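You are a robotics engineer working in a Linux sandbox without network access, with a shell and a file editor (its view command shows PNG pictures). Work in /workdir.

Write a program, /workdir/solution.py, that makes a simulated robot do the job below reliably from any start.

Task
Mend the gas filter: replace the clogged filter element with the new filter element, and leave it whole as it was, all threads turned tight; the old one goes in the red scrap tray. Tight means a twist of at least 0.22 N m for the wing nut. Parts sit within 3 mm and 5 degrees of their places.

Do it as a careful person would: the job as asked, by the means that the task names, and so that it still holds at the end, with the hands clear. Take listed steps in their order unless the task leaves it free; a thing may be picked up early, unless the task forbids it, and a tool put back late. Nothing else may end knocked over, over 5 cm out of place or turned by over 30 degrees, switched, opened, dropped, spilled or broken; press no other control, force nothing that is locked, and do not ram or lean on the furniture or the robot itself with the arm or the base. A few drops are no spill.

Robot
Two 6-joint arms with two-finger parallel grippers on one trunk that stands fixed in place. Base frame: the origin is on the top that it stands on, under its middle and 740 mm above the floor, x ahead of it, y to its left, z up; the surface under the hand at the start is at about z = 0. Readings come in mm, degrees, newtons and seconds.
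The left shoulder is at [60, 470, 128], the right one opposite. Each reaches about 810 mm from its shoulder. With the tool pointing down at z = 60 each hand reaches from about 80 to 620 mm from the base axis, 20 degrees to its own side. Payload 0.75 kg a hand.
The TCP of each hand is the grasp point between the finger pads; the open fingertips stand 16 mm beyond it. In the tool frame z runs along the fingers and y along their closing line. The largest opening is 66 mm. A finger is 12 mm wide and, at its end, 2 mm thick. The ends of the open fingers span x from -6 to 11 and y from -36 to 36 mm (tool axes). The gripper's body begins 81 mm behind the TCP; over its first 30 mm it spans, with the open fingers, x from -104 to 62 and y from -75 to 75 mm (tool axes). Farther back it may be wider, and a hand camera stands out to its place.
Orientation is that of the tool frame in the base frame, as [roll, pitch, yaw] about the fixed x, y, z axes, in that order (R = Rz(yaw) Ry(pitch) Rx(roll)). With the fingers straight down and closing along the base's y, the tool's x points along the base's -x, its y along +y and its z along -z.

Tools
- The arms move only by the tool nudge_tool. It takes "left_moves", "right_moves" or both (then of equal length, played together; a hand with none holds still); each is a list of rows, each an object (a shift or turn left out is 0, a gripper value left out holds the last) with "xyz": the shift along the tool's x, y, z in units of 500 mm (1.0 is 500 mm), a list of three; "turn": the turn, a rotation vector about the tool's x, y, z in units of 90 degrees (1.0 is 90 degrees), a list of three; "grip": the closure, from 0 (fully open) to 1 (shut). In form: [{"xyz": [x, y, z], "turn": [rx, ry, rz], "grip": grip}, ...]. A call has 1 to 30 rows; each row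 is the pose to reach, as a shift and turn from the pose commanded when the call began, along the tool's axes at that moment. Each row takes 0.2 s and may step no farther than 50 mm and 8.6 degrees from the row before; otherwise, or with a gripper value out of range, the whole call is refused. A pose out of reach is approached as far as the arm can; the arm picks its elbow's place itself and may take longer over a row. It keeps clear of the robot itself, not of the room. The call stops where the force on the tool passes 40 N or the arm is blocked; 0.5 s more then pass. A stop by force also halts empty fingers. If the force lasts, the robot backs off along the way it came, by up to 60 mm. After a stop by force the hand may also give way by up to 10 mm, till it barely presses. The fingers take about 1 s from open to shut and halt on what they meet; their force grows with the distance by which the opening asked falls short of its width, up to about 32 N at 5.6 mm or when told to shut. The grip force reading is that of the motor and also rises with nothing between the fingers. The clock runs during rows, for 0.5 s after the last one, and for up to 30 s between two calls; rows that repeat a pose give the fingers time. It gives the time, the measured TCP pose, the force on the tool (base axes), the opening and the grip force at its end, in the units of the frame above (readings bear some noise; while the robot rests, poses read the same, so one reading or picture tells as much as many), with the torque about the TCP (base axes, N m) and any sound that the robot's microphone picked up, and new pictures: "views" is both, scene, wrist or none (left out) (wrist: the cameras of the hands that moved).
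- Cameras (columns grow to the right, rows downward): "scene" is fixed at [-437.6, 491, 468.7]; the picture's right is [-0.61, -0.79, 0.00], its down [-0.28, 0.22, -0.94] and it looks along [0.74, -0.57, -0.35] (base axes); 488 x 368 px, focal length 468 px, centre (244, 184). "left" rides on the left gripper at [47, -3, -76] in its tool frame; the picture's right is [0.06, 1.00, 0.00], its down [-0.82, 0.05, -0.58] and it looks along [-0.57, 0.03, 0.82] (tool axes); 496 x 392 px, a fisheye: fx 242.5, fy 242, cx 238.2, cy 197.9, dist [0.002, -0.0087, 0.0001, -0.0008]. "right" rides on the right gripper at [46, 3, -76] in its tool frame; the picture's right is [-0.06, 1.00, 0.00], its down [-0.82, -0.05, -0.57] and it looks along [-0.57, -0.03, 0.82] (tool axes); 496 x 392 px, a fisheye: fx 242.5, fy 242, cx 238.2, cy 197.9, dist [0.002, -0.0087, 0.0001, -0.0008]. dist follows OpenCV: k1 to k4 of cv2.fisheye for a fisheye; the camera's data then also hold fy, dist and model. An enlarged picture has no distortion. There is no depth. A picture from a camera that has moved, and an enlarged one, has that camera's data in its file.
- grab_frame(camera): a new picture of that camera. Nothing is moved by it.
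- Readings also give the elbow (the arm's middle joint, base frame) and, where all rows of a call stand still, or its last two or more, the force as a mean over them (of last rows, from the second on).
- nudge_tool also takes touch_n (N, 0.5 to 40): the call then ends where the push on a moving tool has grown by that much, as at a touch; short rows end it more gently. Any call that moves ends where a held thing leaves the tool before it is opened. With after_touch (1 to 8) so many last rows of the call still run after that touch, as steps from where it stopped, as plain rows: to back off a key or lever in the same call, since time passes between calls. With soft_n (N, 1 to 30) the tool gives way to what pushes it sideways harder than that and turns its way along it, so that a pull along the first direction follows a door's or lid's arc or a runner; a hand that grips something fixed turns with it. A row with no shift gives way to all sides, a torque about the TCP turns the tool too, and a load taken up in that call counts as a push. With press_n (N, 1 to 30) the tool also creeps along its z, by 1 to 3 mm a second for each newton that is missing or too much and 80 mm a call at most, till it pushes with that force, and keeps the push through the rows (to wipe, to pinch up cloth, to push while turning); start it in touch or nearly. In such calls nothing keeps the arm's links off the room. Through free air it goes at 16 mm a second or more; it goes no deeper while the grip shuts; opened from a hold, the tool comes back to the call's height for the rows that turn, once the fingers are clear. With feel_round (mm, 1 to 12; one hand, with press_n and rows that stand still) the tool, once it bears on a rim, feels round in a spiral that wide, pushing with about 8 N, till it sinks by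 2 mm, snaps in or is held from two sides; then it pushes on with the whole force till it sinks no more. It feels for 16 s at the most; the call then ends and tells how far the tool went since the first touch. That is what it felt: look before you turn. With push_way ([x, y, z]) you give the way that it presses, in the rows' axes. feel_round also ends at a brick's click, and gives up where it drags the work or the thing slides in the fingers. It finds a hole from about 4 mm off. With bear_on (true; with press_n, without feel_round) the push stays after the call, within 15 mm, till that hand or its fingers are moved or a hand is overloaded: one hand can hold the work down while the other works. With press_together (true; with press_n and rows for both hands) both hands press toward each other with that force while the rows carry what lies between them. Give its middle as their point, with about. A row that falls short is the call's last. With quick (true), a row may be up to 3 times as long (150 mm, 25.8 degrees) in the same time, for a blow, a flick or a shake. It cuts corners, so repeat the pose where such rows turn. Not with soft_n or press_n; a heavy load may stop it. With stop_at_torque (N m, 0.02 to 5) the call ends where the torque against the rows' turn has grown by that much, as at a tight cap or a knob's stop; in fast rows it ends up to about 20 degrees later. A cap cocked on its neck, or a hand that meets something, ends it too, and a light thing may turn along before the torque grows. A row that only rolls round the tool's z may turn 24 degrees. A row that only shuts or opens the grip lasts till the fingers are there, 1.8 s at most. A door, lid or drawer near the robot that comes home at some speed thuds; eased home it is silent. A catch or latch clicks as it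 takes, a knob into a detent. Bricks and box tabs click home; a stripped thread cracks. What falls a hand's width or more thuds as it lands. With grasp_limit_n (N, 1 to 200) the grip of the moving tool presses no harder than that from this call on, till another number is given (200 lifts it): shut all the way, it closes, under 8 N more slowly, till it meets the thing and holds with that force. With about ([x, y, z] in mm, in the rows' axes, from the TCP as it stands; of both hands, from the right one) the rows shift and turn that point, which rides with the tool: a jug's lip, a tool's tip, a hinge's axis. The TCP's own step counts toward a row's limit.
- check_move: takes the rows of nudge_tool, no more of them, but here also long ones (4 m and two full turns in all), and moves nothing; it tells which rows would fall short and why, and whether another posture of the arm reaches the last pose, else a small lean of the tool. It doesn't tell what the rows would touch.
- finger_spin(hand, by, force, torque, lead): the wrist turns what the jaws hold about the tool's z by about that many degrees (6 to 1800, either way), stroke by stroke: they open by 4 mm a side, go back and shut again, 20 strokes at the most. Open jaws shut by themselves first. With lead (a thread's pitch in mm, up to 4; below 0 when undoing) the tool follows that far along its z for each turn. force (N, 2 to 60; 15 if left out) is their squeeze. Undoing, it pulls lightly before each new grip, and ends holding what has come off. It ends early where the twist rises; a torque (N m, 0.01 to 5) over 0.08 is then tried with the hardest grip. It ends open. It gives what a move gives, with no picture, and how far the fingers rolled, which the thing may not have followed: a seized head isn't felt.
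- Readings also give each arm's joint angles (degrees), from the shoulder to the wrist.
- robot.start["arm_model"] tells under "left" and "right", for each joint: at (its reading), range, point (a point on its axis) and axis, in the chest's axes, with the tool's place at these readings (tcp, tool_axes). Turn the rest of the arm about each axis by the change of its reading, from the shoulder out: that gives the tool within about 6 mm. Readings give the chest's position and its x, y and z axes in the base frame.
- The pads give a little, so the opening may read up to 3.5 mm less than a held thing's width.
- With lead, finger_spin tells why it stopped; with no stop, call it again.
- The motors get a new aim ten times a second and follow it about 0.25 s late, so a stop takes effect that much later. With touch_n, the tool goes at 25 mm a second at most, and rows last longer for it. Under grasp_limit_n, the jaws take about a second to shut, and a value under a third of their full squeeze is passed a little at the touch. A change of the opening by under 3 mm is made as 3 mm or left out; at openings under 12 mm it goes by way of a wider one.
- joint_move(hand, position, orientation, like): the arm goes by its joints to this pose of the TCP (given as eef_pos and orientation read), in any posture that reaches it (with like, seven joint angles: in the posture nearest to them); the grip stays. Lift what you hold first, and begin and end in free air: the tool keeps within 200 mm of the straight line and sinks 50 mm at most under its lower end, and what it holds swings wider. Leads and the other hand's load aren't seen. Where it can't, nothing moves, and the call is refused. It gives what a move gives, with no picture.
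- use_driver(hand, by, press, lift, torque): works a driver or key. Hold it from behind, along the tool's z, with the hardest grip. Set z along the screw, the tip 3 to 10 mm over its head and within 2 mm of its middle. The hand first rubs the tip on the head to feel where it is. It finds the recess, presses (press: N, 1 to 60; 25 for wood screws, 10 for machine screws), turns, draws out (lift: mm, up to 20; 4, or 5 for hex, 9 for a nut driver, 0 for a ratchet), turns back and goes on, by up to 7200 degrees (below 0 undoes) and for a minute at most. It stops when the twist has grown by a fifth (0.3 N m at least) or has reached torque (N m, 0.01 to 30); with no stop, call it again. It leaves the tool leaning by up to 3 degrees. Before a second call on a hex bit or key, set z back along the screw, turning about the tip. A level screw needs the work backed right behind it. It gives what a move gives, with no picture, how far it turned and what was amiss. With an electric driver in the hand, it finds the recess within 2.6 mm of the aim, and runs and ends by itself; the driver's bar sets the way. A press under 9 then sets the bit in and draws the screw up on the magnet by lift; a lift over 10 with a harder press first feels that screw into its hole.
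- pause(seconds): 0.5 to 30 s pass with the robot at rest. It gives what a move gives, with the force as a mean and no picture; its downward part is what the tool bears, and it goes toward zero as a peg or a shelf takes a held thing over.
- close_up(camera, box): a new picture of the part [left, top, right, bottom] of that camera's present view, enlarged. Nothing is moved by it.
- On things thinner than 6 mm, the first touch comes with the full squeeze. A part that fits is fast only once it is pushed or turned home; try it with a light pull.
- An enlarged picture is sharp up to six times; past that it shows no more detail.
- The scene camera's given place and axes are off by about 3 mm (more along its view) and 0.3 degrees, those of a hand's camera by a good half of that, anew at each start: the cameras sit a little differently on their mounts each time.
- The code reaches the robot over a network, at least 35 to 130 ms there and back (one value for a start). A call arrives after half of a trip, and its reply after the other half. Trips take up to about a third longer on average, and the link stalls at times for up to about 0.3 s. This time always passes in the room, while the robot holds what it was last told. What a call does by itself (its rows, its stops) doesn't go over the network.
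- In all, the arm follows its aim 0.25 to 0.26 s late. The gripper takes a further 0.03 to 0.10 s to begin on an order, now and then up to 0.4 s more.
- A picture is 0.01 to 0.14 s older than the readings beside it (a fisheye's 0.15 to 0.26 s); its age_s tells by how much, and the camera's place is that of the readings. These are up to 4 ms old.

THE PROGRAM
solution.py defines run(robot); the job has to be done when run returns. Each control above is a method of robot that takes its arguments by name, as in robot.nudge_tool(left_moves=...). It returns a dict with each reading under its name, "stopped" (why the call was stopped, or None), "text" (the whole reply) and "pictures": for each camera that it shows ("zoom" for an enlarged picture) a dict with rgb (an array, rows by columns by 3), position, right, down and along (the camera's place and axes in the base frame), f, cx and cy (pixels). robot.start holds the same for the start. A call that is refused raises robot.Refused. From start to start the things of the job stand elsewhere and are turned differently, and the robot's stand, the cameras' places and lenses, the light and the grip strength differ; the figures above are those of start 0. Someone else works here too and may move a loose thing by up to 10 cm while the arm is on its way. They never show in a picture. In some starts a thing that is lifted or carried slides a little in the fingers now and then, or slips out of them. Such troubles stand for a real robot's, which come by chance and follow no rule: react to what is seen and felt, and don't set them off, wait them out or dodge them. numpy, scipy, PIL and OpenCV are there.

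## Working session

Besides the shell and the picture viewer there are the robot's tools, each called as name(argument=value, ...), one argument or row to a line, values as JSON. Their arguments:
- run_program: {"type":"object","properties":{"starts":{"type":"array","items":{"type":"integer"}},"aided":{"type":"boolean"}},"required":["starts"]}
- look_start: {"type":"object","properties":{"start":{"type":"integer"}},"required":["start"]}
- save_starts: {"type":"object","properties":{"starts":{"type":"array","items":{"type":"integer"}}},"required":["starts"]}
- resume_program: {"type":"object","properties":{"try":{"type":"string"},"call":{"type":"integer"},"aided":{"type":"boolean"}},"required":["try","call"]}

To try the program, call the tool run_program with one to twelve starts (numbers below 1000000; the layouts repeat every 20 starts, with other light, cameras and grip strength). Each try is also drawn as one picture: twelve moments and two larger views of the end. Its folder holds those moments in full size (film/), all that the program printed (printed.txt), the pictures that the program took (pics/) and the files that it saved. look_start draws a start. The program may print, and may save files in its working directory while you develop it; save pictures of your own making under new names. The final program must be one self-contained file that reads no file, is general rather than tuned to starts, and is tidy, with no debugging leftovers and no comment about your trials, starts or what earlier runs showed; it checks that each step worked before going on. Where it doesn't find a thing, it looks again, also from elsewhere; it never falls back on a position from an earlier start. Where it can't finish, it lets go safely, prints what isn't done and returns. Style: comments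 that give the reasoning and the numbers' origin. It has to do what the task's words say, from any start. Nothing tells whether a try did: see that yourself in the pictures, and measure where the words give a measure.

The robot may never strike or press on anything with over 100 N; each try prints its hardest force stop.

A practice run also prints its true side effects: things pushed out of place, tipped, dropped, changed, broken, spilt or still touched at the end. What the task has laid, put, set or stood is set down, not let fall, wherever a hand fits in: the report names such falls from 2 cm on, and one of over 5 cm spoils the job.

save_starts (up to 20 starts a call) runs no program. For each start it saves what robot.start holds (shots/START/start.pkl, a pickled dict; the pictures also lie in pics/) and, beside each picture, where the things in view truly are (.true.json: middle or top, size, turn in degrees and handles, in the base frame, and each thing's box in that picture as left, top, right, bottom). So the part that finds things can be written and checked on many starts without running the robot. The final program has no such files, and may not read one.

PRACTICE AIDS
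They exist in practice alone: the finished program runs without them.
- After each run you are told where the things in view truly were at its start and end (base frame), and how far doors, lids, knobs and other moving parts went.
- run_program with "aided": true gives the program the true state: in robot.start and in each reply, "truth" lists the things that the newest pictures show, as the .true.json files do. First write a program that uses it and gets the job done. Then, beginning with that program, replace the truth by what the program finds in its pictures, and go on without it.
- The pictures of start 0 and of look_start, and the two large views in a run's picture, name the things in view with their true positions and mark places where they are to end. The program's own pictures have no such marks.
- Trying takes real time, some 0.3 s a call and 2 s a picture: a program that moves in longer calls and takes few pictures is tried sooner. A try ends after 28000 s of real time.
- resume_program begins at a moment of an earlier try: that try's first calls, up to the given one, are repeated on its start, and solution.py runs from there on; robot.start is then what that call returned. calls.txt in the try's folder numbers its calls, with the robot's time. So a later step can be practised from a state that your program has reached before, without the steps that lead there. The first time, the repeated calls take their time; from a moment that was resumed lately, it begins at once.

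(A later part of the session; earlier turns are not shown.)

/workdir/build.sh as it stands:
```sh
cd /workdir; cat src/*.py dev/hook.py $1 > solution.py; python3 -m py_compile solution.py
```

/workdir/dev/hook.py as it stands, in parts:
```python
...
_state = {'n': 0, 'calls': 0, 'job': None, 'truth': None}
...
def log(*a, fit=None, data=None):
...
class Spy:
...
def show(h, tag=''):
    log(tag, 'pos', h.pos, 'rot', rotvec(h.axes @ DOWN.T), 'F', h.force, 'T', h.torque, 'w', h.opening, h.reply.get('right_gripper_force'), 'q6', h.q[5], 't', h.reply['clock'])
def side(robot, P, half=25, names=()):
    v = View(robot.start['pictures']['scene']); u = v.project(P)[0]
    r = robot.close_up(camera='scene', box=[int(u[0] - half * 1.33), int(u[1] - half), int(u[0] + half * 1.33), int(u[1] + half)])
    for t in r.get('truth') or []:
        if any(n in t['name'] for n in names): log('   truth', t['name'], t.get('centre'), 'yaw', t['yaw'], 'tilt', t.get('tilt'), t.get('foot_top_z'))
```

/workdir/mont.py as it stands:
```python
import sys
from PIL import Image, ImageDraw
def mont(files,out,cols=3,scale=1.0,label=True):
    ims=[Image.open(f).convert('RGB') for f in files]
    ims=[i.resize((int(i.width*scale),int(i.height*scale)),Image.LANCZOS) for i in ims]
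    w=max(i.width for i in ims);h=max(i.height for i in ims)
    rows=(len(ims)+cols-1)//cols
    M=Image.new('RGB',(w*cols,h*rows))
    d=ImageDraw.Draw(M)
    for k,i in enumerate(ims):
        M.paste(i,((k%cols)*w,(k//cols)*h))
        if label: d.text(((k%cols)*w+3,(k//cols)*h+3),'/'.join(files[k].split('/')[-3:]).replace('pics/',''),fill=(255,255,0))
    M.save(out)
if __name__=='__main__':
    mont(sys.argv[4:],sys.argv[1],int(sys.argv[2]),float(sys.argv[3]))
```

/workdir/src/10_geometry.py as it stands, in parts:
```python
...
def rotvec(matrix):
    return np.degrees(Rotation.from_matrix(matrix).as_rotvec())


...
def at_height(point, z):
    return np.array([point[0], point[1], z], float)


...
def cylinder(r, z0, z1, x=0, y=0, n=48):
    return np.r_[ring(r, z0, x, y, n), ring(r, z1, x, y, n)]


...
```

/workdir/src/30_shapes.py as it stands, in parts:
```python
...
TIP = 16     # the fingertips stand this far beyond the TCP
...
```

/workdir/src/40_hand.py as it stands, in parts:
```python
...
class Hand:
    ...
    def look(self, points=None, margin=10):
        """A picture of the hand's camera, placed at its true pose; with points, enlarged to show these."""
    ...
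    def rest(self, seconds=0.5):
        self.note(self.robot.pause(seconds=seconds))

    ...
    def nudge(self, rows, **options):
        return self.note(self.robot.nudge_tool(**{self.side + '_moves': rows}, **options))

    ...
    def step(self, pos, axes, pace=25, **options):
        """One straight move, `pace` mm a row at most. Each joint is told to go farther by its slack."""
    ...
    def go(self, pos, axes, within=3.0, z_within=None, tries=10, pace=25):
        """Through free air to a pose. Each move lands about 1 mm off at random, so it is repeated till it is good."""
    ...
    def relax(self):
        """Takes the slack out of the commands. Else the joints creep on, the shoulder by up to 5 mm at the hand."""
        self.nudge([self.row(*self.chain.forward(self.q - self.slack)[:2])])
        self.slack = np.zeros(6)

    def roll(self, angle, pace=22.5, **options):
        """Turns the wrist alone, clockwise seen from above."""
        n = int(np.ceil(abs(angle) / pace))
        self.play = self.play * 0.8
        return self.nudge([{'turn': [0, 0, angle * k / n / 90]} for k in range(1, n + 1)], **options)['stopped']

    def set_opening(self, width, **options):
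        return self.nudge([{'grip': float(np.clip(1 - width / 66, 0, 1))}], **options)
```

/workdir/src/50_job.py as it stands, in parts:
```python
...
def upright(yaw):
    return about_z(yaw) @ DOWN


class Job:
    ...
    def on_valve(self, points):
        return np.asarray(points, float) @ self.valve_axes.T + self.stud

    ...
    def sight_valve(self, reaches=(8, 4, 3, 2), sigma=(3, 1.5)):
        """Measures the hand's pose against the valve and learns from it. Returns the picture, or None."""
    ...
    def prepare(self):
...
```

```bash
cd /workdir && tail -n 60 runs/010_start0/dbg.txt | cut -c1-170; python3 mont.py /tmp/m.png 6 0.55 $(ls runs/010_start0/pics/*.png | tail -26)
```

```text
[88]   shut pos [269.45 -58.68 122.72] rot [  0.03  -0.01 -88.41] F [2.5 4.5 1.5] T [-0.25  0.12  0.  ] w 13.0 31.8 q6 151.06 t 121.8 
[89]   rolled pos [269.81 -55.34 123.41] rot [ 0.52 -1.42 91.07] F [3.1 8.1 0.9] T [ 0.27 -0.07 -0.01] w 13.0 32.1 q6 -28.06 t 124.0 
[90]   open pos [269.51 -55.25 123.52] rot [ 0.67 -1.26 91.28] F [-1.  -1.7 -1.1] T [ 0.11 -0.17 -0.01] w 49.9 0.0 q6 -28.34 t 126.2 
[98] ready 9 pos [269.25 -58.29 121.83] rot [  0.1    0.07 -88.61] F [ 2.7  4.1 -0.7] T [-0.03 -0.07  0.01] w 49.9 0.0 q6 151.28 t 133.7 
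[99]   shut pos [269.25 -58.39 121.93] rot [  0.03  -0.01 -88.51] F [ 3.4  4.8 -0.1] T [-0.26 -0.01 -0.01] w 13.0 32.1 q6 151.2 t 134.9 
[100]   rolled pos [270.02 -55.83 122.51] rot [ 0.75 -1.34 91.17] F [ 2.3  6.9 -1. ] T [ 0.33 -0.1  -0.01] w 13.0 31.7 q6 -28.36 t 137.1 
[101]   open pos [269.52 -55.74 122.52] rot [ 0.83 -1.25 91.37] F [-1.4 -2.1 -0.4] T [ 0.12 -0.17  0.03] w 49.9 0.1 q6 -28.56 t 139.1 
[105] ready 10 pos [268.44 -57.71 124.12] rot [  0.03  -0.16 -88.91] F [1.5 3.2 0.2] T [-0.13  0.08 -0.03] w 49.9 0.0 q6 151.81 t 143.6 
[106]   shut pos [269.23 -57.29 124.13] rot [  0.25   0.08 -89.01] F [ 2.3  4.4 -0.9] T [-0.02 -0.07 -0.01] w 13.0 32.0 q6 151.76 t 144.9 
[107]   rolled pos [270.02 -56.54 124.82] rot [ 0.42 -1.03 90.48] F [ 1.5  2.7 -1.1] T [ 0.37  0.02 -0.05] w 13.0 32.4 q6 -27.57 t 147.1 
[108]   open pos [268.81 -59.46 124.82] rot [ 0.07 -0.1  91.09] F [-1.  -1.1 -1.5] T [ 0.2  -0.07 -0.05] w 49.9 0.0 q6 -28.19 t 148.2 
[112] ready 11 pos [270.17 -59.16 123.02] rot [ -0.05  -0.09 -88.61] F [-0.6 -0.6 -2.7] T [ 0.16 -0.17  0.04] w 49.9 0.1 q6 151.19 t 152.7 
[113]   shut pos [269.07 -59.49 123.32] rot [ -0.28  -0.02 -88.41] F [-2.8 -2.5 -0.1] T [ 0.14 -0.21  0.01] w 13.0 31.7 q6 151.01 t 154.1 
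[114]   rolled pos [269.93 -55.42 125.82] rot [ 0.67 -1.11 91.98] F [ 2.5  9.3 -2.8] T [ 0.12 -0.13  0.01] w 13.0 31.8 q6 -29.13 t 156.4 
[116]    truth wing nut [270.0, -60.0, 120.0] yaw -113.0 tilt 0 [110.0, 129.0] 
[117]   open pos [269.43 -55.53 126.02] rot [ 0.83 -0.94 92.08] F [-2.1 -1.6 -1.2] T [ 0.12 -0.17  0.02] w 49.9 0.1 q6 -29.3 t 158.6 
[118]    truth wing nut [270.0, -60.0, 118.0] yaw -113.0 tilt 0 [109.0, 128.0] 
[121] ready 12 pos [269.87 -59.26 123.82] rot [ -0.29  -0.02 -88.81] F [-1.6 -2.4 -1.5] T [ 0.13 -0.16  0.05] w 49.9 0.1 q6 151.33 t 162.4 
[122]   shut pos [269.67 -59.07 124.13] rot [ -0.29   0.14 -88.91] F [-1.1 -1.5  0.7] T [ 0.12 -0.14  0.  ] w 13.0 32.0 q6 151.38 t 163.7 
[123]   rolled pos [270.91 -60.   125.42] rot [ 0.24 -0.25 90.79] F [ 3.6  5.5 -0.3] T [ 0.15 -0.06  0.02] w 13.0 31.9 q6 -28.21 t 165.9 
[125]    truth wing nut [271.0, -66.0, 120.0] yaw 67.0 tilt 0 [110.0, 129.0] 
[126]   >> nudge_tool None ['heard: thud'] 
[126]   open pos [270.84 -60.9  125.42] rot [ 0.15 -0.02 90.99] F [-0.7 -5.  -1.7] T [ 0.25 -0.01 -0.03] w 49.9 0.1 q6 -28.45 t 167.6 
[127]    truth wing nut [372.0, -200.0, 7.0] yaw 53.0 tilt 92 [-6.0, 20.0] 
[129] ready 13 pos [269.77 -59.06 123.83] rot [ -0.14   0.14 -89.01] F [ 0.7  2.8 -0.8] T [ 0.05 -0.08  0.03] w 49.9 0.0 q6 151.49 t 170.6 
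[130]   shut pos [270.08 -59.26 123.92] rot [ -0.06   0.07 -88.91] F [ 1.3  3.  -0.1] T [-0.01  0.06 -0.02] w 0.0 23.2 q6 151.4 t 172.0 
[131]   rolled pos [270.74 -61.5  123.92] rot [ 0.22  0.06 90.29] F [ 1.2  3.5 -0.1] T [-0.03  0.11 -0.02] w 0.0 23.2 q6 -27.83 t 174.2 
[133]    truth wing nut [372.0, -200.0, 7.0] yaw 54.0 tilt 90 [-5.0, 20.0] 
[134]   open pos [271.36 -61.68 124.02] rot [ 0.15 -0.02 91.09] F [1.4 3.9 0.7] T [-0.09 -0.01  0.01] w 50.4 0.0 q6 -28.65 t 175.7 
[135]    truth wing nut [372.0, -200.0, 7.0] yaw 54.0 tilt 90 [-5.0, 20.0] 
[137] ready 14 pos [270.27 -59.35 124.23] rot [  0.02   0.15 -88.71] F [0.8 2.5 0.4] T [-0.02  0.01  0.02] w 50.4 0.1 q6 151.15 t 178.7 
[138]   shut pos [270.08 -59.26 124.33] rot [ -0.06   0.23 -89.01] F [2.3 4.5 0.1] T [-0.13 -0.03  0.03] w 0.0 21.8 q6 151.42 t 180.1 
[139]   rolled pos [270.95 -61.7  124.32] rot [ 0.31 -0.01 90.49] F [2.2 4.  0.4] T [-0.06  0.08  0.  ] w 0.0 21.6 q6 -28.09 t 182.2 
[141]    truth wing nut [372.0, -200.0, 7.0] yaw 54.0 tilt 90 [-5.0, 20.0] 
[142]   open pos [270.27 -62.32 123.82] rot [ 0.3   0.14 90.59] F [-3.1 -4.8 -1.5] T [ 0.13 -0.17  0.01] w 50.4 0.0 q6 -28.18 t 184.2 
[143]    truth wing nut [372.0, -200.0, 7.0] yaw 54.0 tilt 90 [-5.0, 20.0] 
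[152] ready 15 pos [269.65 -58.48 124.32] rot [  0.03  -0.01 -88.51] F [3.3 7.  2.3] T [-0.24  0.01  0.  ] w 50.4 0.0 q6 151.15 t 192.9 
[153]   shut pos [269.45 -58.38 124.33] rot [  0.1    0.07 -88.51] F [1.1 2.8 0. ] T [-0.07 -0.01  0.  ] w 0.0 16.2 q6 151.15 t 194.2 
[154]   rolled pos [270.14 -61.02 124.32] rot [ 0.15 -0.02 90.99] F [2.2 4.5 1.3] T [-0.09  0.13 -0.02] w 0.0 15.8 q6 -28.38 t 196.4 
[156]    truth wing nut [372.0, -200.0, 7.0] yaw 54.0 tilt 90 [-5.0, 20.0] 
[157]   open pos [269.75 -61.23 124.12] rot [ 0.22  0.06 91.09] F [-1.4 -3.3 -1. ] T [ 0.14 -0.19  0.04] w 49.5 0.0 q6 -28.5 t 198.3 
[158]    truth wing nut [372.0, -200.0, 7.0] yaw 54.0 tilt 90 [-5.0, 20.0] 
[161] ready 16 pos [269.47 -59.08 124.42] rot [ -0.05  -0.09 -89.01] F [-1.8 -3.3 -1.9] T [ 0.22 -0.02 -0.01] w 49.5 0.0 q6 151.67 t 202.1 
[162]   shut pos [269.37 -58.88 124.72] rot [ -0.13  -0.01 -89.01] F [-2.2 -2.3 -1.7] T [ 0.1  -0.14  0.04] w 0.0 23.5 q6 151.63 t 203.5 
[163]   rolled pos [270.43 -61.12 124.92] rot [ 0.07 -0.1  90.39] F [-0.7 -2.2 -1.4] T [-0.03  0.1   0.  ] w 0.0 24.2 q6 -27.76 t 205.7 
[165]    truth wing nut [372.0, -200.0, 7.0] yaw 54.0 tilt 90 [-5.0, 20.0] 
[166]   open pos [270.74 -61.21 125.11] rot [-0.08 -0.26 90.69] F [-0.5 -1.7 -0.6] T [-0.01 -0.11 -0.02] w 50.4 0.0 q6 -27.99 t 207.2 
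[167]    truth wing nut [372.0, -200.0, 7.0] yaw 54.0 tilt 90 [-5.0, 20.0] 
[171] ready 17 pos [269.86 -58.87 125.52] rot [ -0.12  -0.17 -88.51] F [-1.9 -1.8  0.3] T [-0.07  0.08  0.01] w 50.4 0.0 q6 151.16 t 211.8 
[172]   shut pos [270.15 -58.66 125.52] rot [  0.03  -0.16 -88.41] F [-1.9 -4.  -2.3] T [ 0.19 -0.05  0.  ] w 0.0 21.6 q6 151.07 t 213.2 
[173]   rolled pos [271.13 -60.39 125.32] rot [ 0.   -0.34 91.09] F [1.3 2.7 0.1] T [ 0.06 -0.04  0.  ] w 0.0 21.5 q6 -28.42 t 215.3 
[175]    truth wing nut [372.0, -200.0, 7.0] yaw 54.0 tilt 90 [-5.0, 20.0] 
[176]   open pos [270.65 -60.8  125.32] rot [ 0.07 -0.1  91.39] F [-1.7 -2.9 -0.4] T [ 0.1  -0.15  0.03] w 50.4 0.1 q6 -28.77 t 216.8 
[177]    truth wing nut [372.0, -200.0, 7.0] yaw 54.0 tilt 90 [-5.0, 20.0] 
[179] ready 18 pos [270.34 -58.26 125.32] rot [  0.27  -0.07 -88.51] F [1.1 3.2 1.8] T [-0.18  0.12  0.04] w 50.4 0.0 q6 151.16 t 219.9 
[180]   shut pos [269.94 -58.47 125.52] rot [  0.04  -0.16 -88.31] F [-1.7 -3.9 -2. ] T [0.23 0.   0.  ] w 0.0 15.9 q6 151.0 t 221.2 
[181]   rolled pos [270.93 -60.4  125.62] rot [ 0.08 -0.26 91.09] F [-0.9 -2.3 -1.6] T [ 0.19 -0.04  0.02] w 0.0 16.3 q6 -28.45 t 223.4 
[183]    truth wing nut [372.0, -200.0, 7.0] yaw 54.0 tilt 90 [-5.0, 20.0] 
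[184] lifted pos [271.04 -60.98 142.  ] rot [-0.24  0.04 91.31] F [ 1.   3.2 -4.6] T [ 0.14 -0.15  0.01] w 0.0 15.5 q6 -28.61 t 224.5 
[186]    truth wing nut [372.0, -200.0, 7.0] yaw 54.0 tilt 90 [-5.0, 20.0] 
```

View /tmp/m.png

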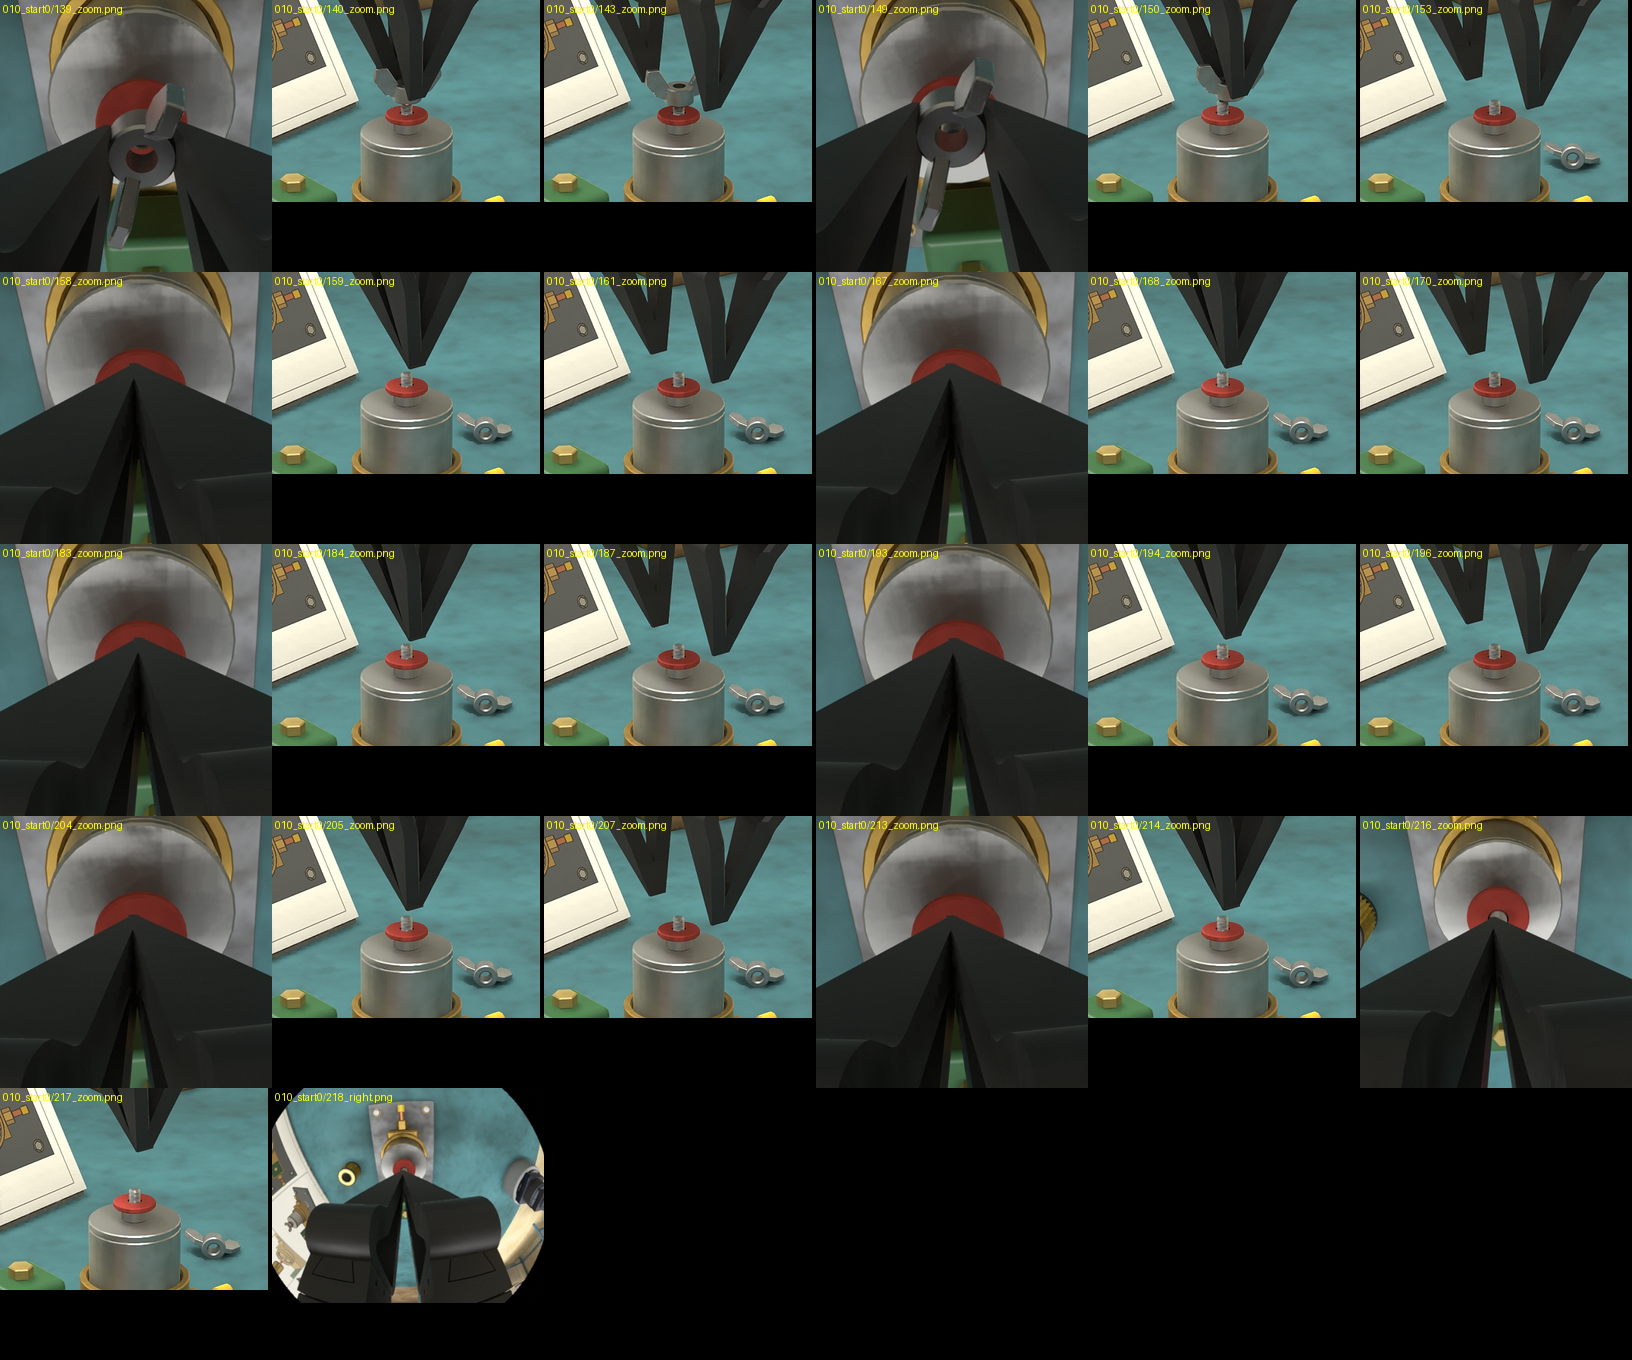

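```bash
cd /workdir && cat > dev/e6.py <<'EOF'
def run(robot):
    robot=Spy(robot)
    job=Job(robot);job.prepare();h=job.hand
    c=np.array(robot.truth['filter bowl']['centre']);c0=at_height(c,0)
    def W(p): return job.on_valve(np.array(p,float)-c0)
    yaw=rotvec(job.valve_axes)[2]-90
    R=upright(yaw)
    X=2.5
    def at(z,R,p=None,x=X): return at_height(job.stud if p is None else p,z+TIP)-R@[x,0,0]
    h.go(at(140,R),R,within=1);job.sight_valve()
    h.set_opening(50)
    for k in range(14):
        z=104.3+0.5*k
        h.go(at(z,R),R,within=1.2,z_within=0.7,pace=8);h.relax();show(h,'ready %d'%k)
        h.set_opening(0);show(h,'  shut')
        z0=h.pos[2]
        opt=dict(press_n=2,push_way=[0,0,-1]) if k>=8 else {}
        h.roll(-180,about=[X,0,0],**opt);show(h,'  rolled')
        if k>7:
            h.look(job.stud+cylinder(22,100,122));side(robot,c+[0,0,35],names=['nut'])
        if h.pos[2]>z0+6:break
        if k>=8:h.relax();show(h,'  relaxed')
        h.set_opening(50);show(h,'  open')
        h.roll(180)
    h.step(h.pos+[0,0,20],h.axes);show(h,'lifted');h.look(job.stud+cylinder(25,100,150));side(robot,c+[0,0,35],names=['nut'])
    h.look()
EOF
sh build.sh dev/e6.py
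```

```text
(no output)
```

run_program(
  starts=[0],
  aided=true,
)

```text
start 0: the program ran to its end; ended at 176 s after 151 calls; force stops 0; side effects: fv nut is still touched; picture: runs/011_start0/film.png
truly, at the start (base frame, mm): new filter element middle [367.0, -25.0, 16.0], turned 37.0 degrees; filter bowl middle [270.0, -60.0, 77.0], turned -90.0 degrees; red fibre washer middle [270.0, -60.0, 101.0], turned -90.0 degrees; wing nut middle [270.0, -60.0, 112.0], turned -90.0 degrees; scrap top [159.0, 147.0, 4.0], turned -82.0 degrees; red scrap tray middle [159.0, 147.0, 15.0], turned -82.0 degrees; washer stand middle [330.0, -300.0, 13.0], turned -90.0 degrees; leaflet middle [546.0, 30.0, 133.0], turned -78.0 degrees
truly, at the end (base frame, mm): new filter element middle [367.0, -25.0, 16.0], turned 37.0 degrees; filter bowl middle [270.0, -60.0, 77.0], turned -90.0 degrees; red fibre washer middle [270.0, -60.0, 102.0], turned -90.0 degrees; wing nut middle [269.0, -63.0, 148.0], turned 68.0 degrees; scrap top [159.0, 147.0, 4.0], turned -82.0 degrees; red scrap tray middle [159.0, 147.0, 15.0], turned -82.0 degrees; washer stand middle [330.0, -300.0, 13.0], turned -90.0 degrees; leaflet middle [546.0, 30.0, 133.0], turned -78.0 degrees
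```

```bash
cd /workdir && tail -n +12 runs/011_start0/dbg.txt | cut -c1-190; python3 mont.py /tmp/m.png 4 0.7 $(ls runs/011_start0/pics/*.png | tail -11)
```

```text
[28] ready 0 pos [270.37 -57.17 121.38] rot [  0.28  -0.23 -88.28] F [ 0.6  0.3 -0.3] T [ 0.23 -0.07  0.  ] w 49.9 0.0 q6 151.16 t 37.0 
[29]   shut pos [269.86 -57.19 121.38] rot [  0.28  -0.23 -87.88] F [-1.9 -2.9  0.6] T [ 0.12 -0.21  0.  ] w 13.6 32.2 q6 150.81 t 38.4 
[30]   rolled pos [270.05 -55.25 121.8 ] rot [-0.14 -0.51 91.32] F [-3.3 -4.3  0.3] T [ 0.16 -0.1   0.  ] w 13.0 31.7 q6 -28.08 t 40.6 
[31]   open pos [270.26 -55.45 122.2 ] rot [-0.3  -0.52 91.62] F [-2.6 -7.3 -2.4] T [ 0.23  0.05 -0.02] w 49.9 0.1 q6 -28.33 t 41.7 
[36] ready 1 pos [270.41 -58.67 120.88] rot [  0.19   0.   -88.38] F [ 4.6  8.3 -0.5] T [-0.23  0.01  0.  ] w 49.9 0.1 q6 151.03 t 46.9 
[37]   shut pos [269.91 -58.88 120.98] rot [  0.03  -0.   -88.38] F [0.4 0.8 0.6] T [-0.03 -0.04  0.  ] w 13.0 32.0 q6 151.05 t 48.3 
[38]   rolled pos [270.23 -54.64 121.7 ] rot [ 0.26 -0.73 91.12] F [1.1 4.4 0.3] T [ 0.31 -0.1  -0.01] w 13.0 32.0 q6 -28.04 t 50.5 
[39]   open pos [270.34 -55.04 121.8 ] rot [ 0.18 -0.66 91.52] F [0.3 1.5 0.9] T [-0.22  0.03 -0.01] w 49.9 0.0 q6 -28.45 t 52.2 
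[43] ready 2 pos [270.01 -58.38 120.08] rot [  0.19   0.   -88.58] F [ 3.4  6.8 -0.1] T [-0.12  0.02  0.01] w 49.9 0.0 q6 151.29 t 56.8 
[44]   shut pos [269.82 -59.28 120.38] rot [ -0.2    0.06 -88.48] F [ 0.   0.6 -0.8] T [ 0.07 -0.14  0.02] w 13.0 32.0 q6 151.05 t 58.1 
[45]   rolled pos [270.31 -54.03 121.21] rot [ 0.57 -0.72 91.02] F [ 0.7  3.1 -0.6] T [ 0.35 -0.1  -0.07] w 13.0 32.6 q6 -28.09 t 60.5 
[46]   open pos [269.77 -56.15 121.41] rot [ 0.32 -0.18 91.62] F [-0.6 -1.3 -2.5] T [ 0.28  0.01 -0.03] w 49.9 0.0 q6 -28.71 t 61.7 
[56] ready 3 pos [270.49 -58.07 121.78] rot [  0.27  -0.07 -88.28] F [2.1 3.5 0.9] T [-0.02 -0.06  0.  ] w 49.9 0.1 q6 151.01 t 71.1 
[57]   shut pos [269.78 -57.79 121.89] rot [  0.11   0.08 -88.28] F [ 1.7  3.7 -0.2] T [-0.27  0.05  0.03] w 13.0 32.2 q6 150.99 t 72.7 
[58]   rolled pos [270.25 -55.44 122.71] rot [ 0.08 -0.27 91.42] F [-3.1 -4.  -0.6] T [ 0.28 -0.18 -0.01] w 13.0 32.3 q6 -28.39 t 74.9 
[59]   open pos [270.47 -56.23 122.61] rot [-0.08 -0.12 91.72] F [-2.  -4.3 -2.6] T [0.22 0.   0.01] w 49.9 0.0 q6 -28.69 t 76.5 
[63] ready 4 pos [269.82 -59.09 122.38] rot [  0.11   0.08 -88.78] F [-0.9 -2.  -3. ] T [ 0.15 -0.19  0.01] w 49.9 0.1 q6 151.42 t 81.0 
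[64]   shut pos [269.73 -59.59 122.47] rot [ -0.04  -0.09 -88.78] F [-2.  -1.8  0.1] T [ 0.09 -0.13  0.02] w 13.0 32.6 q6 151.46 t 82.4 
[65]   rolled pos [270.31 -54.04 122.9 ] rot [ 0.34 -0.81 91.32] F [1.9 4.5 0.5] T [0.07 0.07 0.01] w 13.0 31.5 q6 -28.25 t 84.9 
[66]   open pos [269.91 -54.05 123.  ] rot [ 0.42 -0.72 91.32] F [-1.  -2.4 -0.9] T [ 0.15 -0.15  0.01] w 49.9 0.1 q6 -28.27 t 86.9 
[72] ready 5 pos [270.22 -59.27 123.58] rot [ -0.35  -0.1  -88.58] F [ 0.  -1.9  0. ] T [-0.08  0.12  0.  ] w 49.9 0.1 q6 151.17 t 93.2 
[73]   shut pos [270.   -58.38 123.49] rot [ -0.2    0.07 -88.48] F [0.8 0.  1.7] T [-0.17  0.08 -0.03] w 13.0 31.9 q6 151.08 t 94.7 
[74]   rolled pos [270.42 -54.94 124.12] rot [ 0.23 -0.1  90.83] F [-2.2 -2.2  0.2] T [ 0.2  -0.11 -0.03] w 13.0 32.2 q6 -27.89 t 96.9 
[75]   open pos [270.25 -55.64 124.22] rot [ 0.07  0.05 91.23] F [-2.3 -3.8 -1.6] T [ 0.25 -0.01 -0.07] w 49.9 0.1 q6 -28.25 t 98.1 
[80] ready 6 pos [270.22 -59.18 123.98] rot [  0.03  -0.   -88.58] F [3.2 6.4 0.6] T [-0.23  0.04  0.01] w 49.9 0.1 q6 151.19 t 103.5 
[81]   shut pos [269.71 -58.89 124.08] rot [  0.03   0.15 -88.48] F [ 1.4  3.3 -0.1] T [-0.13 -0.03  0.01] w 13.0 32.3 q6 151.08 t 104.8 
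[82]   rolled pos [270.41 -54.35 124.69] rot [ 0.42 -0.88 90.82] F [ 1.5  2.9 -0.3] T [ 0.36  0.06 -0.06] w 13.0 32.2 q6 -27.81 t 107.1 
[83]   open pos [269.76 -56.06 124.7 ] rot [ 0.25 -0.42 91.42] F [ 0.9  1.1 -0.5] T [ 0.26 -0.01 -0.03] w 49.9 0.0 q6 -28.42 t 108.3 
[87] ready 7 pos [269.7  -58.49 123.78] rot [ -0.05   0.07 -88.48] F [ 0.7  2.5 -1.5] T [ 0.11 -0.16  0.02] w 49.9 0.0 q6 151.13 t 112.9 
[88]   shut pos [269.9  -58.49 123.78] rot [ -0.04  -0.08 -88.58] F [1.1 1.5 0.2] T [0.01 0.1  0.  ] w 13.0 32.0 q6 151.3 t 114.3 
[89]   rolled pos [270.32 -55.05 124.6 ] rot [ 0.33 -0.49 90.92] F [1.7 2.2 1.3] T [ 0.23 -0.09 -0.02] w 13.0 32.2 q6 -27.96 t 116.5 
[90]   open pos [270.06 -56.55 124.6 ] rot [ 0.08 -0.11 91.13] F [-1.4 -3.1 -2. ] T [ 0.24 -0.01 -0.04] w 49.9 0.1 q6 -28.15 t 117.7 
[94] ready 8 pos [269.9  -58.69 124.38] rot [  0.12  -0.08 -88.38] F [ 1.7  2.4 -1.1] T [ 0.   -0.12  0.01] w 49.9 0.1 q6 151.11 t 122.1 
[95]   shut pos [270.   -58.69 124.48] rot [  0.11   0.08 -88.38] F [ 2.   3.7 -0.2] T [-0.2  -0.02 -0.02] w 13.0 31.7 q6 151.01 t 123.5 
[96]   rolled pos [270.12 -55.05 125.3 ] rot [ 0.41 -0.56 90.82] F [ 0.1  0.7 -2.6] T [ 0.32 -0.13 -0.04] w 13.0 31.6 q6 -27.87 t 125.7 
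[98]    truth wing nut [270.0, -60.0, 117.0] yaw 66.0 tilt 0 [107.0, 126.0] 
[99]   relaxed pos [270.13 -55.05 125.4 ] rot [ 0.33 -0.49 91.22] F [-2.  -1.6 -4.3] T [ 0.37 -0.14 -0.04] w 13.0 32.1 q6 -28.24 t 126.6 
[100]   open pos [269.58 -57.06 125.81] rot [ 0.06  0.21 91.63] F [-2.  -3.2 -2.9] T [ 0.22 -0.03 -0.02] w 49.9 0.1 q6 -28.68 t 127.9 
[103] ready 9 pos [271.39 -57.64 124.09] rot [  0.26   0.08 -88.98] F [5.2 9.  0.8] T [-0.23  0.03  0.04] w 49.9 0.0 q6 151.54 t 131.6 
[104]   shut pos [269.77 -57.09 124.3 ] rot [  0.18   0.32 -88.88] F [ 3.9  5.6 -0.6] T [-0.17  0.05  0.04] w 13.0 31.7 q6 151.51 t 132.8 
[105]   rolled pos [270.43 -56.14 124.91] rot [ 0.31 -0.17 90.22] F [-2.7 -5.7 -6.9] T [ 0.29 -0.11 -0.04] w 13.0 31.9 q6 -27.39 t 135.0 
[107]    truth wing nut [270.0, -60.0, 117.0] yaw -115.0 tilt 0 [108.0, 127.0] 
[108]   relaxed pos [270.44 -56.14 124.91] rot [ 0.23 -0.1  90.33] F [-2.3 -5.8 -6.7] T [ 0.33 -0.12 -0.06] w 13.0 32.2 q6 -27.46 t 135.9 
[109]   open pos [270.85 -56.94 127.4 ] rot [-0.   -0.03 90.53] F [-1.  -3.4 -3.2] T [ 0.24  0.   -0.05] w 49.9 0.1 q6 -27.64 t 137.1 
[113] ready 10 pos [270.29 -58.28 124.38] rot [  0.11   0.08 -88.28] F [ 0.7  0.5 -2. ] T [ 0.09 -0.17 -0.01] w 49.9 0.1 q6 150.9 t 141.7 
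[114]   shut pos [270.08 -58.19 124.49] rot [  0.11   0.23 -88.08] F [ 2.1  3.2 -0.9] T [-0.12 -0.11  0.02] w 13.0 32.4 q6 150.64 t 143.1 
[115]   rolled pos [270.33 -55.24 125.1 ] rot [ 0.4  -0.41 91.02] F [ 0.2  0.8 -0.2] T [ 0.11 -0.06 -0.06] w 13.0 31.6 q6 -28.13 t 145.3 
[117]    truth wing nut [270.0, -60.0, 118.0] yaw 65.0 tilt 0 [108.0, 127.0] 
[118]   relaxed pos [270.33 -55.24 125.11] rot [ 0.32 -0.33 91.02] F [2.9 6.4 0.1] T [ 0.01  0.12 -0.07] w 13.0 32.0 q6 -28.1 t 146.2 
[119]   open pos [269.93 -55.25 125.11] rot [ 0.4  -0.25 91.02] F [-1.8 -2.7 -0.8] T [ 0.12 -0.2   0.03] w 49.9 0.0 q6 -28.11 t 148.2 
[125] ready 11 pos [268.68 -58.23 127.58] rot [ -0.13   0.15 -88.37] F [-1.4 -1.4 -1.5] T [ 0.06 -0.16  0.04] w 49.9 0.0 q6 151.1 t 154.5 
[126]   shut pos [269.77 -57.5  127.39] rot [  0.18   0.32 -88.57] F [ 1.2  2.6 -0.6] T [-0.05 -0.12 -0.01] w 13.0 31.6 q6 151.19 t 155.7 
[127]   rolled pos [270.34 -56.15 128.  ] rot [ 0.32 -0.17 90.93] F [-0.7 -0.5  0.5] T [ 0.19 -0.03 -0.04] w 13.0 32.0 q6 -28.08 t 157.9 
[129]    truth wing nut [270.0, -60.0, 118.0] yaw -115.0 tilt 0 [109.0, 128.0] 
[130]   relaxed pos [270.35 -56.25 128.2 ] rot [ 0.24 -0.1  91.13] F [ 0.1 -1.4 -0.5] T [ 0.21 -0.06 -0.04] w 13.0 32.0 q6 -28.26 t 158.8 
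[131]   open pos [269.96 -56.77 128.9 ] rot [-0.   -0.03 91.33] F [-1.5 -4.  -4.3] T [ 0.22 -0.05 -0.02] w 49.9 0.1 q6 -28.33 t 159.9 
[143] ready 12 pos [268.4  -59.03 125.58] rot [ -0.37   0.22 -88.38] F [-2.5 -4.4 -2.6] T [ 0.22  0.01 -0.03] w 49.9 0.1 q6 151.01 t 171.1 
[144]   shut pos [270.02 -59.48 126.09] rot [ -0.29   0.3  -88.57] F [1.2 1.3 0.4] T [ 0.01 -0.1   0.02] w 13.0 31.4 q6 150.98 t 172.4 
[145]   rolled pos [269.87 -57.89 138.58] rot [ 0.39 -0.1  91.34] F [-3.5 -7.  -2.5] T [ 0.19 -0.08  0.  ] w 13.0 32.0 q6 -28.58 t 174.6 
[147]    truth wing nut [269.0, -63.0, 131.0] yaw 68.0 tilt 1 [121.0, 141.0] 
[148] lifted pos [269.52 -57.14 155.59] rot [ 0.22  0.37 91.56] F [ 0.8  1.1 -3.8] T [ 0.14 -0.16 -0.02] w 13.0 32.0 q6 -28.7 t 175.7 
[150]    truth wing nut [269.0, -63.0, 148.0] yaw 68.0 tilt 1 [139.0, 158.0] 
```

```bash
cd /workdir && cat > dev/e7.py <<'EOF'
def keep(h,tag,pts=None,truth=None,margin=10):
    h.rest();v=h.look(pts,margin)
    log(tag,h.pos,'w',h.opening,data=dict(view=v.__dict__,pos=h.pos,axes=h.axes,opening=h.opening,stud=_state['job'].stud,valve_axes=_state['job'].valve_axes,truth=dict(h.robot.truth)))
    return v
def press(h,n,rows=5,**o):
    z0=h.pos.copy();r=h.nudge([{'xyz':[0,0,0]}]*rows,press_n=n,**o);h.slack=np.zeros(6);show(h,'  pressed %s'%(h.pos-z0));return r
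def run(robot):
    robot=Spy(robot)
    job=Job(robot);_state['job']=job;job.prepare();h=job.hand
    c=np.array(robot.truth['filter bowl']['centre']);c0=at_height(c,0)
    def W(p): return job.on_valve(np.array(p,float)-c0)
    yaw=rotvec(job.valve_axes)[2]-90+22
    R=upright(yaw);R0=upright(0)
    X=2.5
    def at(z,R,p=None,x=X): return at_height(job.stud if p is None else p,z+TIP)-R@[x,0,0]
    def inhand(tag,r=30):
        keep(h,tag,(cylinder(r,TIP-20,TIP+15)+[3,0,0])@h.axes.T+h.pos)
    h.go(at(140,R),R,within=1);job.sight_valve()
    h.set_opening(50)
    for k in range(15):
        z=105+0.45*k
        h.go(at(z,R),R,within=1.2,z_within=1.3,pace=8);h.relax();show(h,'ready %d'%k)
        h.set_opening(0);show(h,'  shut')
        z0=h.pos[2]
        if k>=9:
            h.nudge([{'turn':[0,0,-min(i,8)*22.5/90]} for i in range(1,12)],about=[X,0,0],press_n=4,push_way=[0,0,-1])
        else: h.roll(-180,about=[X,0,0])
        show(h,'  rolled')
        if k%3==0 or k>8: keep(h,'stroke',job.stud+cylinder(22,100,122))
        if h.pos[2]>z0+6:break
        if k>=9:h.relax();show(h,'  relaxed')
        h.set_opening(50);show(h,'  open')
        h.roll(180)
    h.go(at(150,h.axes),h.axes);inhand('nutheld');side(robot,c+[0,0,35],names=['nut'])
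    P1=W([200,-200,0]);P2=W([290,-210,0])
    h.go(at(150,R0,P1),R0);inhand('nutheld')
    h.go(at(30,R0,P1),R0);inhand('nutheld')
    h.go(at(6,R0,P1),R0,within=2,pace=8);press(h,2)
    inhand('nutdown')
    h.set_opening(45);show(h,'  open');inhand('nutfree')
    h.go(at(30,R0,P1),R0,pace=8);h.set_opening(66);keep(h,'nuttable',P1+cylinder(30,0,20))
    for z,y in ((30,60),(30,-60),(70,0)):
        h.go(at(z,upright(y),P1),upright(y));keep(h,'nuttable',P1+cylinder(30,0,20))
    side(robot,[200,-200,10],names=['nut'])
    # washer
    h.go(at(150,R0,P1),R0);h.go(at(135,R0),R0,within=1.5);job.sight_valve();keep(h,'washer',job.stud+cylinder(30,90,110))
    h.set_opening(44)
    h.go(at(98.5,R0,x=3.5),R0,within=1,z_within=1,pace=8);h.relax();keep(h,'washer',job.stud+cylinder(30,90,110))
    h.set_opening(0,grasp_limit_n=12);show(h,'  shut');inhand('washerheld');side(robot,c+[0,0,35],names=['washer'])
    h.go(h.pos+[0,0,25],R0,pace=5);show(h,'lifted');inhand('washerheld');side(robot,c+[0,0,35],names=['washer'])
    S=W(robot.truth['washer stand']['centre']);S[2]=0
    h.go(at(140,R0,S,3.5),R0);keep(h,'stand',S+cylinder(50,0,25));inhand('washerheld')
    h.go(at(50,R0,S,3.5)+[20,0,0],R0);keep(h,'stand',S+cylinder(50,0,25))
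    h.go(at(32,R0,S,3.5),R0,within=1);keep(h,'stand',S+cylinder(50,0,25));inhand('washerheld')
    side(robot,[330,-300,25],names=['washer'])
    press(h,2,rows=8);inhand('washerdown');side(robot,[330,-300,25],names=['washer'])
    h.set_opening(44);inhand('washerfree');side(robot,[330,-300,25],names=['washer'])
    h.go(at(50,R0,S),R0,pace=8);h.set_opening(66);keep(h,'stand',S+cylinder(50,0,25))
    # bowl
    h.go(at(150,R0,S),R0);h.go(at(135,R0),R0,within=1.5);job.sight_valve();keep(h,'bowl',job.stud+cylinder(35,55,110))
    h.go(at(74,R0,x=3.5),R0,within=1,z_within=2,pace=8);h.relax()
    h.set_opening(0,grasp_limit_n=25);show(h,'  shut');inhand('bowlheld',35)
    h.go(h.pos+[0,0,75],R0,pace=6);show(h,'lifted');inhand('bowlheld',35);side(robot,c+[0,0,35],40,names=['bowl','element'])
    h.go(at(150,R0,P2,3.5),R0);inhand('bowlheld',35)
    h.go(at(26,R0,P2,3.5),R0,within=2);press(h,2)
    h.set_opening(66);inhand('bowlfree',35)
    h.go(at(80,R0,P2),R0,pace=10);keep(h,'bowltable',P2+cylinder(40,0,46))
    h.go(at(150,R0,P2),R0);keep(h,'table')
    h.go(at(135,R0),R0,within=1.5);job.sight_valve();keep(h,'old',job.stud+cylinder(35,45,110));side(robot,c+[0,0,0],30,names=['bowl','element'])
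    R9=upright(70);h.go(at(125,R9),R9,within=1.5);keep(h,'old',job.stud+cylinder(35,45,110))
EOF
sh build.sh dev/e7.py
```

```text
(no output)
```

run_program(
  starts=[0],
  aided=true,
)

```text
start 0: the program ran to its end; ended at 285 s after 258 calls; force stops 0; side effects: none; picture: runs/012_start0/film.png
truly, at the start (base frame, mm): new filter element middle [367.0, -25.0, 16.0], turned 37.0 degrees; filter bowl middle [270.0, -60.0, 77.0], turned -90.0 degrees; red fibre washer middle [270.0, -60.0, 101.0], turned -90.0 degrees; wing nut middle [270.0, -60.0, 112.0], turned -90.0 degrees; scrap top [159.0, 147.0, 4.0], turned -82.0 degrees; red scrap tray middle [159.0, 147.0, 15.0], turned -82.0 degrees; washer stand middle [330.0, -300.0, 13.0], turned -90.0 degrees; leaflet middle [546.0, 30.0, 133.0], turned -78.0 degrees
truly, at the end (base frame, mm): new filter element middle [367.0, -25.0, 16.0], turned 37.0 degrees; filter bowl middle [289.0, -208.0, 23.0], turned -89.0 degrees; red fibre washer middle [330.0, -300.0, 23.0], turned -89.0 degrees; wing nut middle [201.0, -198.0, 10.0], turned -22.0 degrees; clogged filter element middle [270.0, -60.0, 70.0], turned -90.0 degrees; scrap top [159.0, 147.0, 4.0], turned -82.0 degrees; red scrap tray middle [159.0, 147.0, 15.0], turned -82.0 degrees; washer stand middle [330.0, -300.0, 13.0], turned -90.0 degrees; leaflet middle [546.0, 30.0, 133.0], turned -78.0 degrees
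```

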